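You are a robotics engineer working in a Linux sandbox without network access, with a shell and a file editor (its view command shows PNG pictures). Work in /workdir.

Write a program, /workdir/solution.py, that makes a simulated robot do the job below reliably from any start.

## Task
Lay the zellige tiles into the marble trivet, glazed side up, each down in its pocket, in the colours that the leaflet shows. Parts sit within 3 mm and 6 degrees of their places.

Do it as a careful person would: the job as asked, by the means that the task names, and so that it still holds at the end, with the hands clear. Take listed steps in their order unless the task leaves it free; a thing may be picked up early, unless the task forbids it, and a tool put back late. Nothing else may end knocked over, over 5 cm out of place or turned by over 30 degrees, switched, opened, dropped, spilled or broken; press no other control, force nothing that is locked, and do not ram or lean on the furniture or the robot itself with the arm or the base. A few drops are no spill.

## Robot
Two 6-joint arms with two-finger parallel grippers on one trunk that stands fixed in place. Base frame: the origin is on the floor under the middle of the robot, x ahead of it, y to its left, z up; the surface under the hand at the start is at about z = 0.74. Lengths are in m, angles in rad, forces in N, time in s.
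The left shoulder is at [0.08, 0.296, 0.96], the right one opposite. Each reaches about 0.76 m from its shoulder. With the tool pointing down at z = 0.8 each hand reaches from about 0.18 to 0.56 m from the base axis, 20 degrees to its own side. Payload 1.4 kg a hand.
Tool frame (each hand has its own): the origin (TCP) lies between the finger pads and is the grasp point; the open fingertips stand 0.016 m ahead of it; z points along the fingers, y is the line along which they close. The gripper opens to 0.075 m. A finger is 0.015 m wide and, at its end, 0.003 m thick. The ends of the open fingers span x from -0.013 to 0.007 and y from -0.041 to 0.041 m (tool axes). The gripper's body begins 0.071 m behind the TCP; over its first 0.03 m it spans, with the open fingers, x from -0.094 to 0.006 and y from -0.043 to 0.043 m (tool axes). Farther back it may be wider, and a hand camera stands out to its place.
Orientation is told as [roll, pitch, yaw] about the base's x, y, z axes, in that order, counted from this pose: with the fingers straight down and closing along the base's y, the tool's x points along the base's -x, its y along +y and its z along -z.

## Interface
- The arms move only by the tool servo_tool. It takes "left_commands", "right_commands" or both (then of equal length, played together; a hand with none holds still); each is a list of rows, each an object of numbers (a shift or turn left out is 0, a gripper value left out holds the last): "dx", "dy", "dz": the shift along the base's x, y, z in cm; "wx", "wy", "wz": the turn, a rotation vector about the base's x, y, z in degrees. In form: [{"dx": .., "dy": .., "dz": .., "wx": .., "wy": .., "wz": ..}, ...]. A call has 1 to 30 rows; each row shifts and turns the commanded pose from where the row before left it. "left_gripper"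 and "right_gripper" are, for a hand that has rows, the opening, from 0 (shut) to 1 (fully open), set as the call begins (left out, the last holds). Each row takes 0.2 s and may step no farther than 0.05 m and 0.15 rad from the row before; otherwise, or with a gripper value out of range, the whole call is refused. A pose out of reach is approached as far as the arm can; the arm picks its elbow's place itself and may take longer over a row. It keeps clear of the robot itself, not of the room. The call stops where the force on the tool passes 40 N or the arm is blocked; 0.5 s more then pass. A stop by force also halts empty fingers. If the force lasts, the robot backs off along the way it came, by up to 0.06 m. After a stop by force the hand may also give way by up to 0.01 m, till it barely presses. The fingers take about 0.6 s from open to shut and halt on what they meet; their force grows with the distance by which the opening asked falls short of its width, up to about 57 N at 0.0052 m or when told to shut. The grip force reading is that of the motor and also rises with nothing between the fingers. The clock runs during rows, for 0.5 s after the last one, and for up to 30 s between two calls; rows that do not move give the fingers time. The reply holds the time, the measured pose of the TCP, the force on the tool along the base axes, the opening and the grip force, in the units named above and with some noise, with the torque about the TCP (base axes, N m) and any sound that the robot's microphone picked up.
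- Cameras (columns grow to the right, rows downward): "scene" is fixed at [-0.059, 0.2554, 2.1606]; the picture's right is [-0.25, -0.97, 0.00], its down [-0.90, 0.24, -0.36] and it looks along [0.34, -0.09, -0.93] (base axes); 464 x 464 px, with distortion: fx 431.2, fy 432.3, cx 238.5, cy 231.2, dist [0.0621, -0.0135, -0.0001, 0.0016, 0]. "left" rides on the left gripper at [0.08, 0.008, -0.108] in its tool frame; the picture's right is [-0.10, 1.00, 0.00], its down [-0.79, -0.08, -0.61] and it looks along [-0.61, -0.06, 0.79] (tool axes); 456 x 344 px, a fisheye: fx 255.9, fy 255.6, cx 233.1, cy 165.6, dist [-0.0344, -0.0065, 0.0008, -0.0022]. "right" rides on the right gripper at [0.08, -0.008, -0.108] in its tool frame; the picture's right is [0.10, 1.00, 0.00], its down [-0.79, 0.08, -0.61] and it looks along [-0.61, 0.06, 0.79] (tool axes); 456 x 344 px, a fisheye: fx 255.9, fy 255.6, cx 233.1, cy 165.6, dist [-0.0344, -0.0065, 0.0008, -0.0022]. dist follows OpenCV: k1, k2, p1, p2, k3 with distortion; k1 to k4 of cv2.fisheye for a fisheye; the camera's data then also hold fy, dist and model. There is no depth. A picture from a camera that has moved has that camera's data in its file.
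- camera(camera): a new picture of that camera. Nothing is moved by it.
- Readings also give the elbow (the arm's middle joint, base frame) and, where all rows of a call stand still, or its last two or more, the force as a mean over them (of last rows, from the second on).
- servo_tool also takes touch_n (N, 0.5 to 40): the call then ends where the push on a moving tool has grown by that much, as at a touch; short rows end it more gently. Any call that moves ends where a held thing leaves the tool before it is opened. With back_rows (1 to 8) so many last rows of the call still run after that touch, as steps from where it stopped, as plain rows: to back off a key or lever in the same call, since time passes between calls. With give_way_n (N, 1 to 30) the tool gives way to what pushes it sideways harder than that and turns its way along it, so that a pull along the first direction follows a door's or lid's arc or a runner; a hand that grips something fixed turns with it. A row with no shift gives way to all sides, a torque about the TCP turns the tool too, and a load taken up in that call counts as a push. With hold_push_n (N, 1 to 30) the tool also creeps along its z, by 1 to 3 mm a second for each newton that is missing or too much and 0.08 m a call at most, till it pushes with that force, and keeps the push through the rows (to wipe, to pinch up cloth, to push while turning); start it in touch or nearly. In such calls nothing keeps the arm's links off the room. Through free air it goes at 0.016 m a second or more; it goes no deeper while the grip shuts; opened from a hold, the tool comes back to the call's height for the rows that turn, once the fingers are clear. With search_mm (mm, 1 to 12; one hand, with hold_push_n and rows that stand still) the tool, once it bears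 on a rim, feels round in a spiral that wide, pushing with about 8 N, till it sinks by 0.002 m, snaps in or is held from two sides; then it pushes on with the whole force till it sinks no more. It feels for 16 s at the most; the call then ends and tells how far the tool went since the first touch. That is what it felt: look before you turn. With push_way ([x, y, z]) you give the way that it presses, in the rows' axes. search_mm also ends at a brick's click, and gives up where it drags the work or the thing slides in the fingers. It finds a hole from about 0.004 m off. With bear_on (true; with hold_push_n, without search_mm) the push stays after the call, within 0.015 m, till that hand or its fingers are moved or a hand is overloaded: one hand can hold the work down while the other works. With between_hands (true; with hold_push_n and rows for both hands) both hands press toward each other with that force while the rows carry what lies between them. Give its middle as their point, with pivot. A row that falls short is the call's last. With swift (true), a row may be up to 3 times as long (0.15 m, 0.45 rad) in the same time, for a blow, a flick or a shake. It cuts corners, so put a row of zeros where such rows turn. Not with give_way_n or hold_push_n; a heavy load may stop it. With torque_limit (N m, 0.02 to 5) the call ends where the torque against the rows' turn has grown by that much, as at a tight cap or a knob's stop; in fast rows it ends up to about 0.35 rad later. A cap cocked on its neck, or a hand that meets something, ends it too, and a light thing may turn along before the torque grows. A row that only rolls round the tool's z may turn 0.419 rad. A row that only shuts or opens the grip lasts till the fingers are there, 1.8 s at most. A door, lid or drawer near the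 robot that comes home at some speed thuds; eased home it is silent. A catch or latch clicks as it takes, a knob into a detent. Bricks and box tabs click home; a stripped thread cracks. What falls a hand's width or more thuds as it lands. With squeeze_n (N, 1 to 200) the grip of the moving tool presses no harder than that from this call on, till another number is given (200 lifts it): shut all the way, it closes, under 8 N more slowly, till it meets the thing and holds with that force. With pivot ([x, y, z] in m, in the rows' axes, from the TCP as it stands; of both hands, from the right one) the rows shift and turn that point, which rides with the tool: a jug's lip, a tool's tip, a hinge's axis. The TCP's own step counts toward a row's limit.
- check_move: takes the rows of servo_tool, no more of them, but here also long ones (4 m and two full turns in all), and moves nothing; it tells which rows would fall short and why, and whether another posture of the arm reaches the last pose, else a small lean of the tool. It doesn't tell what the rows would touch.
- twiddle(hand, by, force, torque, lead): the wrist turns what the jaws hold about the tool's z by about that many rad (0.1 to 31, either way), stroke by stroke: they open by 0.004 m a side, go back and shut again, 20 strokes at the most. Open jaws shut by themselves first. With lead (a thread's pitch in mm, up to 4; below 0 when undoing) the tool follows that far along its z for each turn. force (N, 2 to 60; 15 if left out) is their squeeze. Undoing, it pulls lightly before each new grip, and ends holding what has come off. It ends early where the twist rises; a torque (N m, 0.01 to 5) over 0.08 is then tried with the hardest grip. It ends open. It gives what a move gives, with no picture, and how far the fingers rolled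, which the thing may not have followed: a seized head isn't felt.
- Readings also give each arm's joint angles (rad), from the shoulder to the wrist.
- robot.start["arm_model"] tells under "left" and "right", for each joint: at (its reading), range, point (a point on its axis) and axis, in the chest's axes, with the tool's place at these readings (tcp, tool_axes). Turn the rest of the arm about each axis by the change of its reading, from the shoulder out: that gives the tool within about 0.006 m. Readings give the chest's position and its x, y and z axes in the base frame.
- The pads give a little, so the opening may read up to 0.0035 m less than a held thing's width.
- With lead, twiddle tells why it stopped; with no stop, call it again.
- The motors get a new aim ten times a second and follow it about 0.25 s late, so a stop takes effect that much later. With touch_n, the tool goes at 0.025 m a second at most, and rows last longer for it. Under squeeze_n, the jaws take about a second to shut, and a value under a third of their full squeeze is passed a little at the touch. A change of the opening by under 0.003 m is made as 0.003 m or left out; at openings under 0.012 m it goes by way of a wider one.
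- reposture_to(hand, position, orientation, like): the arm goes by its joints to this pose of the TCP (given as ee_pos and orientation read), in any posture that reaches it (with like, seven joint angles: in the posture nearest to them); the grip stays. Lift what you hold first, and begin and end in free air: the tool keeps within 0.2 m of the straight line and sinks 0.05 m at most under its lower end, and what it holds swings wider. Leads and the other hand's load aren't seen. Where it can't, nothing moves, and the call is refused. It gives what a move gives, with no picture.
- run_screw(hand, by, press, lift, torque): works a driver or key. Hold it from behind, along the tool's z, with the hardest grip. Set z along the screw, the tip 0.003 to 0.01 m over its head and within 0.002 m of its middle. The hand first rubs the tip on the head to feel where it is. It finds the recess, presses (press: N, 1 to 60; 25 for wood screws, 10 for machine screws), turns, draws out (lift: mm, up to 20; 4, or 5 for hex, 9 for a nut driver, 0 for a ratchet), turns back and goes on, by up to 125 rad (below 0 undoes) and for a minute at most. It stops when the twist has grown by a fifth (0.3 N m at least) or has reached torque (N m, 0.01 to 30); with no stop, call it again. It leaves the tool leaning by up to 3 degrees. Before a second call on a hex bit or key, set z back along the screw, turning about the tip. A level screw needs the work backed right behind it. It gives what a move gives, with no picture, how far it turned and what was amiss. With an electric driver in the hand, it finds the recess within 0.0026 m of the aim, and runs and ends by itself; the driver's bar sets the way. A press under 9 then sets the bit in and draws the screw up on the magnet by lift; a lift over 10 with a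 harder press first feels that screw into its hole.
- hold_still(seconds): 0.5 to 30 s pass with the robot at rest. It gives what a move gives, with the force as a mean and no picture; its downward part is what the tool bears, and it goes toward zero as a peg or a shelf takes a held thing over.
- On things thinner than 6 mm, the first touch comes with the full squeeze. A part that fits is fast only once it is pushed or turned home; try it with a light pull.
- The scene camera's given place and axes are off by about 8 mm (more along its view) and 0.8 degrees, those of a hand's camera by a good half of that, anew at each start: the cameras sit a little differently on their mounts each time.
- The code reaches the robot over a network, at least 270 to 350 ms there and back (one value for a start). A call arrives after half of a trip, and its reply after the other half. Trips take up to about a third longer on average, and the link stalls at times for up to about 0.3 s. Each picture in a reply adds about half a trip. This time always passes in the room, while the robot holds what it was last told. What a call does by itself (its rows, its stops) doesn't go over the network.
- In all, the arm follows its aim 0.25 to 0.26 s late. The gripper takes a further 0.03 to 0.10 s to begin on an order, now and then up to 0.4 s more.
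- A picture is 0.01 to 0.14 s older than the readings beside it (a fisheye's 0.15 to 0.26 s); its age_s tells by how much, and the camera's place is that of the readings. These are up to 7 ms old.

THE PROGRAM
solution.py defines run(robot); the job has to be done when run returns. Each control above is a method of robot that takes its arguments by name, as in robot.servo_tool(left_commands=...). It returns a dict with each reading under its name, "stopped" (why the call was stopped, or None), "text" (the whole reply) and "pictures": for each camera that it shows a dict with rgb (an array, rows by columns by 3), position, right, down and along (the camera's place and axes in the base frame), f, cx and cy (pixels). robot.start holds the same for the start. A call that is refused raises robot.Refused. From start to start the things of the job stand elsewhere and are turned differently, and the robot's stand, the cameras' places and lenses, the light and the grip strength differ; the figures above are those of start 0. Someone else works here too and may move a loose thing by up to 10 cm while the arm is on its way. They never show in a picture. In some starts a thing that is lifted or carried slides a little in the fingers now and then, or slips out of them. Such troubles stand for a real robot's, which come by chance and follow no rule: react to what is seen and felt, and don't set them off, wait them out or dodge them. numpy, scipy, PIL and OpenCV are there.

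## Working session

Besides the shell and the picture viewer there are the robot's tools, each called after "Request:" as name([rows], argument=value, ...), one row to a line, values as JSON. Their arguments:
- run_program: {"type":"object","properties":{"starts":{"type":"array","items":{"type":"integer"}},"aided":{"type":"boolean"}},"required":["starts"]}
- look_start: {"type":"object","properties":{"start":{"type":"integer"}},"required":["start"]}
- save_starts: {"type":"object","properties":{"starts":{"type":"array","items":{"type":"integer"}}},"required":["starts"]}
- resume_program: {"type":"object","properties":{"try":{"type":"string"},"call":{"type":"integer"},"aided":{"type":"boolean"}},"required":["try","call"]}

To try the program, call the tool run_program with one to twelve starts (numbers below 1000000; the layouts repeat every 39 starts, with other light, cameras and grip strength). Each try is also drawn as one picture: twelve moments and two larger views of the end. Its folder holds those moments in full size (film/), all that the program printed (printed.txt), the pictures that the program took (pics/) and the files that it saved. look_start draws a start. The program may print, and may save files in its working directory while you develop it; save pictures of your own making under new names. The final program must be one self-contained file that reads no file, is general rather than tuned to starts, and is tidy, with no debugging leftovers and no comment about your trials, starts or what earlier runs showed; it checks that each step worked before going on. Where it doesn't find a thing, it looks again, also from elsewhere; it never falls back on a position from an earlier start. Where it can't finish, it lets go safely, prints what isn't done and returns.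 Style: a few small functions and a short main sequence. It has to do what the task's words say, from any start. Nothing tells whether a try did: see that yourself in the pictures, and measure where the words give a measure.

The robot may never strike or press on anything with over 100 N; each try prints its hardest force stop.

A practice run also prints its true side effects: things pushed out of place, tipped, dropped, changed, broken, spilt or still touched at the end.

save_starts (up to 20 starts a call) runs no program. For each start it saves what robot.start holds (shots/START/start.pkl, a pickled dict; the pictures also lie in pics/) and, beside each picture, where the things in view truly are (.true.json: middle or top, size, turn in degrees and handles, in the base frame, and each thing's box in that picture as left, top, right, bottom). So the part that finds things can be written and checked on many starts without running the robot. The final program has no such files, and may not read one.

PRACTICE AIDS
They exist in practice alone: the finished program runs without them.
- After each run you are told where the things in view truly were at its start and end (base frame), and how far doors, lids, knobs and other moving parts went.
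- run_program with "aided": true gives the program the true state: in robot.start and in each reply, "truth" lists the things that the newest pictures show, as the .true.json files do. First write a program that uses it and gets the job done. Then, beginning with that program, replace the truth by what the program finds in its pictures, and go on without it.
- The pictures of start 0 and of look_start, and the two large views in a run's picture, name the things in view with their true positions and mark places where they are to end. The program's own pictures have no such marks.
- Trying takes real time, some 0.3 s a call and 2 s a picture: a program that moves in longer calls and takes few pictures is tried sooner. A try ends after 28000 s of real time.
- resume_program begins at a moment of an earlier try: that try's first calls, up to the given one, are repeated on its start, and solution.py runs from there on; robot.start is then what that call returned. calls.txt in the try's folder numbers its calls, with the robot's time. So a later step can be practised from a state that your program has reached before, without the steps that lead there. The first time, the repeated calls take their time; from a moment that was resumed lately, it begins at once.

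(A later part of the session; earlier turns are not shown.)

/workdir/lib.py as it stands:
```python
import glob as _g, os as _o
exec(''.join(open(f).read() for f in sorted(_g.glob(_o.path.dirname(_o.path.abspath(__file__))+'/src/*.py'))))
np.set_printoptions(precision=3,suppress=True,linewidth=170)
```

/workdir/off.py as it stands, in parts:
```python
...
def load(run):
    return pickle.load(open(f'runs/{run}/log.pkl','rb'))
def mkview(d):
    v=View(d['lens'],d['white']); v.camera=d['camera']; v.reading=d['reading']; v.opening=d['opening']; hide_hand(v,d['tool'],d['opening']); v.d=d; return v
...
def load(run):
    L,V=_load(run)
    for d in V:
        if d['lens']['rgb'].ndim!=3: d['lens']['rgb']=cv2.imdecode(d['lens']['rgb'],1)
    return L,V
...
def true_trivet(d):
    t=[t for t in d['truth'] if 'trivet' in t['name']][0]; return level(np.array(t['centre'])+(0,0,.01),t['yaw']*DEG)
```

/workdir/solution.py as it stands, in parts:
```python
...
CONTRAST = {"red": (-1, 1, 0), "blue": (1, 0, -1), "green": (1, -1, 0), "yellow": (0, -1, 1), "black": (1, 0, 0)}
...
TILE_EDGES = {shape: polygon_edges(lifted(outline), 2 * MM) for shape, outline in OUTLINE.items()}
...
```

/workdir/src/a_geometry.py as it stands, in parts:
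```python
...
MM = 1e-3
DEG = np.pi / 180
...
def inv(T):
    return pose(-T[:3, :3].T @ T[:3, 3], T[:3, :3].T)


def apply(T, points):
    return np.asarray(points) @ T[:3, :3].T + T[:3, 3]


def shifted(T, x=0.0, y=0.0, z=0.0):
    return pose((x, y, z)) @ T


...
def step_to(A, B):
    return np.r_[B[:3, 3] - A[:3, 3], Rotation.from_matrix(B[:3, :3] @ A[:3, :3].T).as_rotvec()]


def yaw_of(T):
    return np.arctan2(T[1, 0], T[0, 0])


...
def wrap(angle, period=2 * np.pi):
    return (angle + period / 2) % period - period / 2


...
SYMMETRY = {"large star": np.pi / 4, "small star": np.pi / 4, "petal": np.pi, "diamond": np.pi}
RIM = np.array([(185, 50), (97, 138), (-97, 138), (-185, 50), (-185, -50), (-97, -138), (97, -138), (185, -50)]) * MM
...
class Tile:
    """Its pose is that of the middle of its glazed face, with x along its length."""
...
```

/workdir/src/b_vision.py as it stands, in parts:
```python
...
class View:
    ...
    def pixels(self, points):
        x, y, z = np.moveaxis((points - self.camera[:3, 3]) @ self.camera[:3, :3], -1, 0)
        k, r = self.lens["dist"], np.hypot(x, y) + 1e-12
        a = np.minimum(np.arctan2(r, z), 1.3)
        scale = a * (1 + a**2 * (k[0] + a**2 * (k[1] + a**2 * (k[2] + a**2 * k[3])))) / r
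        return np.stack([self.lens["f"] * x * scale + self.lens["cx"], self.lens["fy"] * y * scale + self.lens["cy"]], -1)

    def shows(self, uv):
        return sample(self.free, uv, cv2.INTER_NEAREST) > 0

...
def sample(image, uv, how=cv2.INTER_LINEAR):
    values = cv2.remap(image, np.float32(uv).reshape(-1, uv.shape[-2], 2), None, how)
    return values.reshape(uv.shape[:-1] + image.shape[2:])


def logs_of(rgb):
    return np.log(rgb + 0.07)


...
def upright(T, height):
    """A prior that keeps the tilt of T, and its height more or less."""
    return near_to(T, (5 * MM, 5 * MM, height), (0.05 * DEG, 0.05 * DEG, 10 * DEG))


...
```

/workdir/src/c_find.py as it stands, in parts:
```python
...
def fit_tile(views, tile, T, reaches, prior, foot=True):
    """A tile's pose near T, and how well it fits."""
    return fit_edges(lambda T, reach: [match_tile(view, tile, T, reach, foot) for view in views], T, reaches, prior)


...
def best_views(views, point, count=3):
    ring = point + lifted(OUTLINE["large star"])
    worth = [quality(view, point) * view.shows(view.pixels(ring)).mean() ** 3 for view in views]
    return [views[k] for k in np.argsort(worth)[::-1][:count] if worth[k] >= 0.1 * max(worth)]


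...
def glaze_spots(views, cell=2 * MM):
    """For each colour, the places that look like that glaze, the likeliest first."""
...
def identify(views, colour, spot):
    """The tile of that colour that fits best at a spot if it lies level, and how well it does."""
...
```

```bash
cd /workdir && python3 - <<'E'
from off import *
C=pickle.load(open('close.pkl','rb'))
rows=[]
for c in C:
    if c['tilt']>2: continue
    d=c['d']
    if d['lens']['rgb'].ndim!=3: d['lens']['rgb']=cv2.imdecode(d['lens']['rgb'],1)
    v=mkview(d); T0=c['T0']; tile=Tile(c['shape'],c['colour'],T0)
    ray=T0[:3,3]-v.camera[:3,3]; th=np.arccos(-ray[2]/np.linalg.norm(ray))/DEG
    G=shifted(T0,*(ray/ray[2]*(0.761-T0[2,3])+(.002,-.002,0)))
    T,sh=fit_tile([v],tile,G,(12,8,5,3,2),upright(G,3*MM))
    rows.append((c['colour'],c['shape'],th,sh,*(step_to(T0,T)*U)[[0,1,2]],wrap(yaw_of(T)-yaw_of(T0),SYMMETRY[c['shape']])/DEG,T0[2,3]))
for col in CONTRAST:
    R=np.array([r[2:] for r in rows if r[0]==col]); print(col,len(R),'z',np.sort(R[:,4]),'share',np.sort(R[:,1]*100).astype(int))
R=np.array([r[2:] for r in rows]); print(R.mean(0),R.std(0)); print(np.unique(R[:,-1].round(4))*1e3)
E
```

```text
red 3 z [-0.4  0.3  2.3] share [85 87 88]
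blue 16 z [-3.7 -3.3 -3.  -2.5 -1.9 -1.8 -1.7 -1.6 -1.4 -1.1 -0.6 -0.6 -0.6 -0.4  0.1  0.5] share [78 81 85 87 89 89 89 90 91 92 93 94 95 96 96 97]
green 10 z [-6.  -2.7 -2.6 -2.6 -2.2 -2.1 -1.6 -0.6 -0.5 -0.1] share [82 84 84 85 85 86 90 91 91 94]
yellow 18 z [-6.6 -4.3 -3.4 -1.8 -1.5 -1.4 -1.1 -1.1 -0.8 -0.8 -0.5 -0.4 -0.4 -0.   0.1  0.5  0.7  3.7] share [74 76 82 89 91 95 96 97 98 98 98 99 99 99 99 99 99 99]
black 16 z [-4.8 -4.3 -3.5 -0.5 -0.4 -0.4 -0.3 -0.1  0.1  0.6  0.7  0.9  0.9  1.   1.   1.4] share [80 88 91 95 96 97 98 98 98 98 99 99 99 99 99 99]
[34.4  0.9  0.5  0.3 -1.1 -0.1  0.8] [7.7 0.1 2.  1.9 1.8 0.7 0. ]
[757. 765.]
```

```bash
cd /workdir && cat > sv3.py <<'E'
from off import *
S=pickle.load(open('surv.pkl','rb')); rows={}
for run,ds in S.items():
    vs=[mkview(d) for d in ds]; sp=glaze_spots(vs); W=true_trivet(ds[0])
    for c,spots in sp.items():
        n={'red':3}.get(c,4); cand=[]
        for s in spots:
            if s[0]>.72: continue
            on=cv2.pointPolygonTest(np.float32(RIM),apply(inv(W),s)[:2].tolist(),False)>0
            bv=best_views(vs,s); tile,sh=identify(bv,c,s); e=TILE_EDGES[tile.shape]; F=[]
            for v in bv:
                ui,uo=v.pixels(apply(tile.pose,np.r_[e[:,0]*.8,e[:,0]*.45])),v.pixels(apply(tile.pose,e[:,0]+e[:,2]*.010))
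                if v.shows(ui).mean()<.7 or v.shows(uo).mean()<.5: continue
                li,lo=logs_of(sample(v.rgb,ui))[v.shows(ui)]@CONTRAST[c],logs_of(sample(v.rgb,uo))[v.shows(uo)]@CONTRAST[c]
                F.append(np.percentile(lo,50)-np.percentile(li,75))
            cand.append((max(F,default=0),sh,on,s))
        cand.sort(key=lambda r:-r[0]*r[1])
        rows.setdefault(c,[]).append(' '.join(('|| ' if i==n else '')+f"{'T' if on else ''}{f*100:.0f}/{sh*100:.0f}"+(f"({s[0]:.2f},{s[1]:.2f})" if i==n else '') for i,(f,sh,on,s) in enumerate(cand[:n+2])))
for c in rows: print(c); print('\n'.join('  '+r for r in rows[c]))
E
time python3 sv3.py
```

```text
red
  100/85 79/85 80/69 || 5/30(0.61,0.18) -1/17
  90/97 86/78 79/67 || -3/36(0.68,0.63) -7/36
  94/83 76/99 91/75 || 0/18(0.64,0.38) 0/19
  94/99 77/95 90/74 || 7/22(0.63,0.40) 0/72
  87/75 73/88 83/66 || 3/25(0.69,0.57) -1/21
  76/84 73/78 65/68 || 1/30(0.67,0.18)
  89/77 71/88 79/67 || 7/26(0.67,0.31) 0/31
  89/94 95/77 89/70 || 2/36(0.69,0.41) -0/28
  87/76 75/63 70/39 || 1/40(0.65,0.46) 2/22
blue
  107/99 128/76 104/86 105/72 || 26/48(0.44,0.56) 25/35
  136/100 127/96 99/96 110/84 || 12/37(0.65,0.52) 3/35
  123/99 127/84 97/92 86/70 || 8/27(0.55,0.69) 6/20
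  128/99 82/97 95/78 96/61 || 6/31(0.53,0.70) 2/36
  104/99 113/80 118/75 87/85 || 12/44(0.70,0.52) 5/32
  113/98 100/93 110/74 87/80 || 24/48(0.47,0.56) 29/40
  91/89 88/80 103/63 99/59 || 24/47(0.44,0.56) 10/43
  128/96 125/96 96/96 85/99 || 6/30(0.71,0.27) 6/27
  129/87 129/86 108/91 105/81 || 13/54(0.67,0.49) 12/46
green
  75/93 86/69 53/99 71/72 || 10/35(0.35,0.73) -0/28
  80/95 78/92 68/79 66/76 || 5/36(0.64,0.51) -1/38
  86/89 64/90 59/97 70/78 || 1/36(0.63,0.39) 0/19
  80/74 75/75 71/78 64/88 || 22/29(0.41,0.74) 1/23
  68/93 69/91 74/77 64/72 || 2/44(0.69,0.54) 3/35
  74/90 73/82 80/69 75/66 || 6/41(0.69,0.17) 0/34
  74/97 73/94 79/73 70/69 || 16/35(0.36,0.74) 1/49
  76/92 77/86 74/82 66/91 || 17/35(0.41,0.74) 3/25
  80/93 80/77 67/79 66/70 || 7/49(0.68,0.50) 0/40
yellow
  118/94 122/85 115/87 80/90 || 10/50(0.65,0.18)
  111/99 120/88 106/84 102/80 || 4/47(0.62,0.48) -20/40
  109/100 98/91 100/83 81/46
  108/84 110/82 105/84 106/69 || -0/23(0.67,0.38) -8/46
  114/80 92/97 85/97 95/80 || 1/43(0.67,0.48) -1/35
  131/87 114/95 102/94 76/81
  130/89 134/81 109/90 77/68
  102/99 109/90 111/77 22/42 || 4/32(0.69,0.39)
  113/98 119/89 92/99 106/84 || 12/61(0.70,0.51) 5/50
black
  125/84 102/83 118/71 87/72 || T61/86(0.49,-0.17) 101/46
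  120/100 123/83 113/87 107/86 || T66/84(0.41,0.11) T59/72
  108/93 101/85 85/99 106/51 || 74/72(0.37,-0.37) T69/71
  112/85 100/73 76/91 T54/82 || T49/79(0.46,-0.05) T52/73
  127/98 93/84 93/78 90/75 || T59/86(0.60,0.02) T54/93
  107/100 119/89 108/95 111/79 || T53/79(0.40,-0.08) 95/43
  127/89 99/87 93/85 112/67 || T53/82(0.42,-0.09) 97/44
  121/84 110/86 98/93 71/92 || T55/75(0.49,0.13) T51/80
  112/100 116/92 106/81 124/65 || 114/53(0.52,-0.15) T60/91
real	0m41.953s
user	0m41.655s
sys	0m0.383s
```

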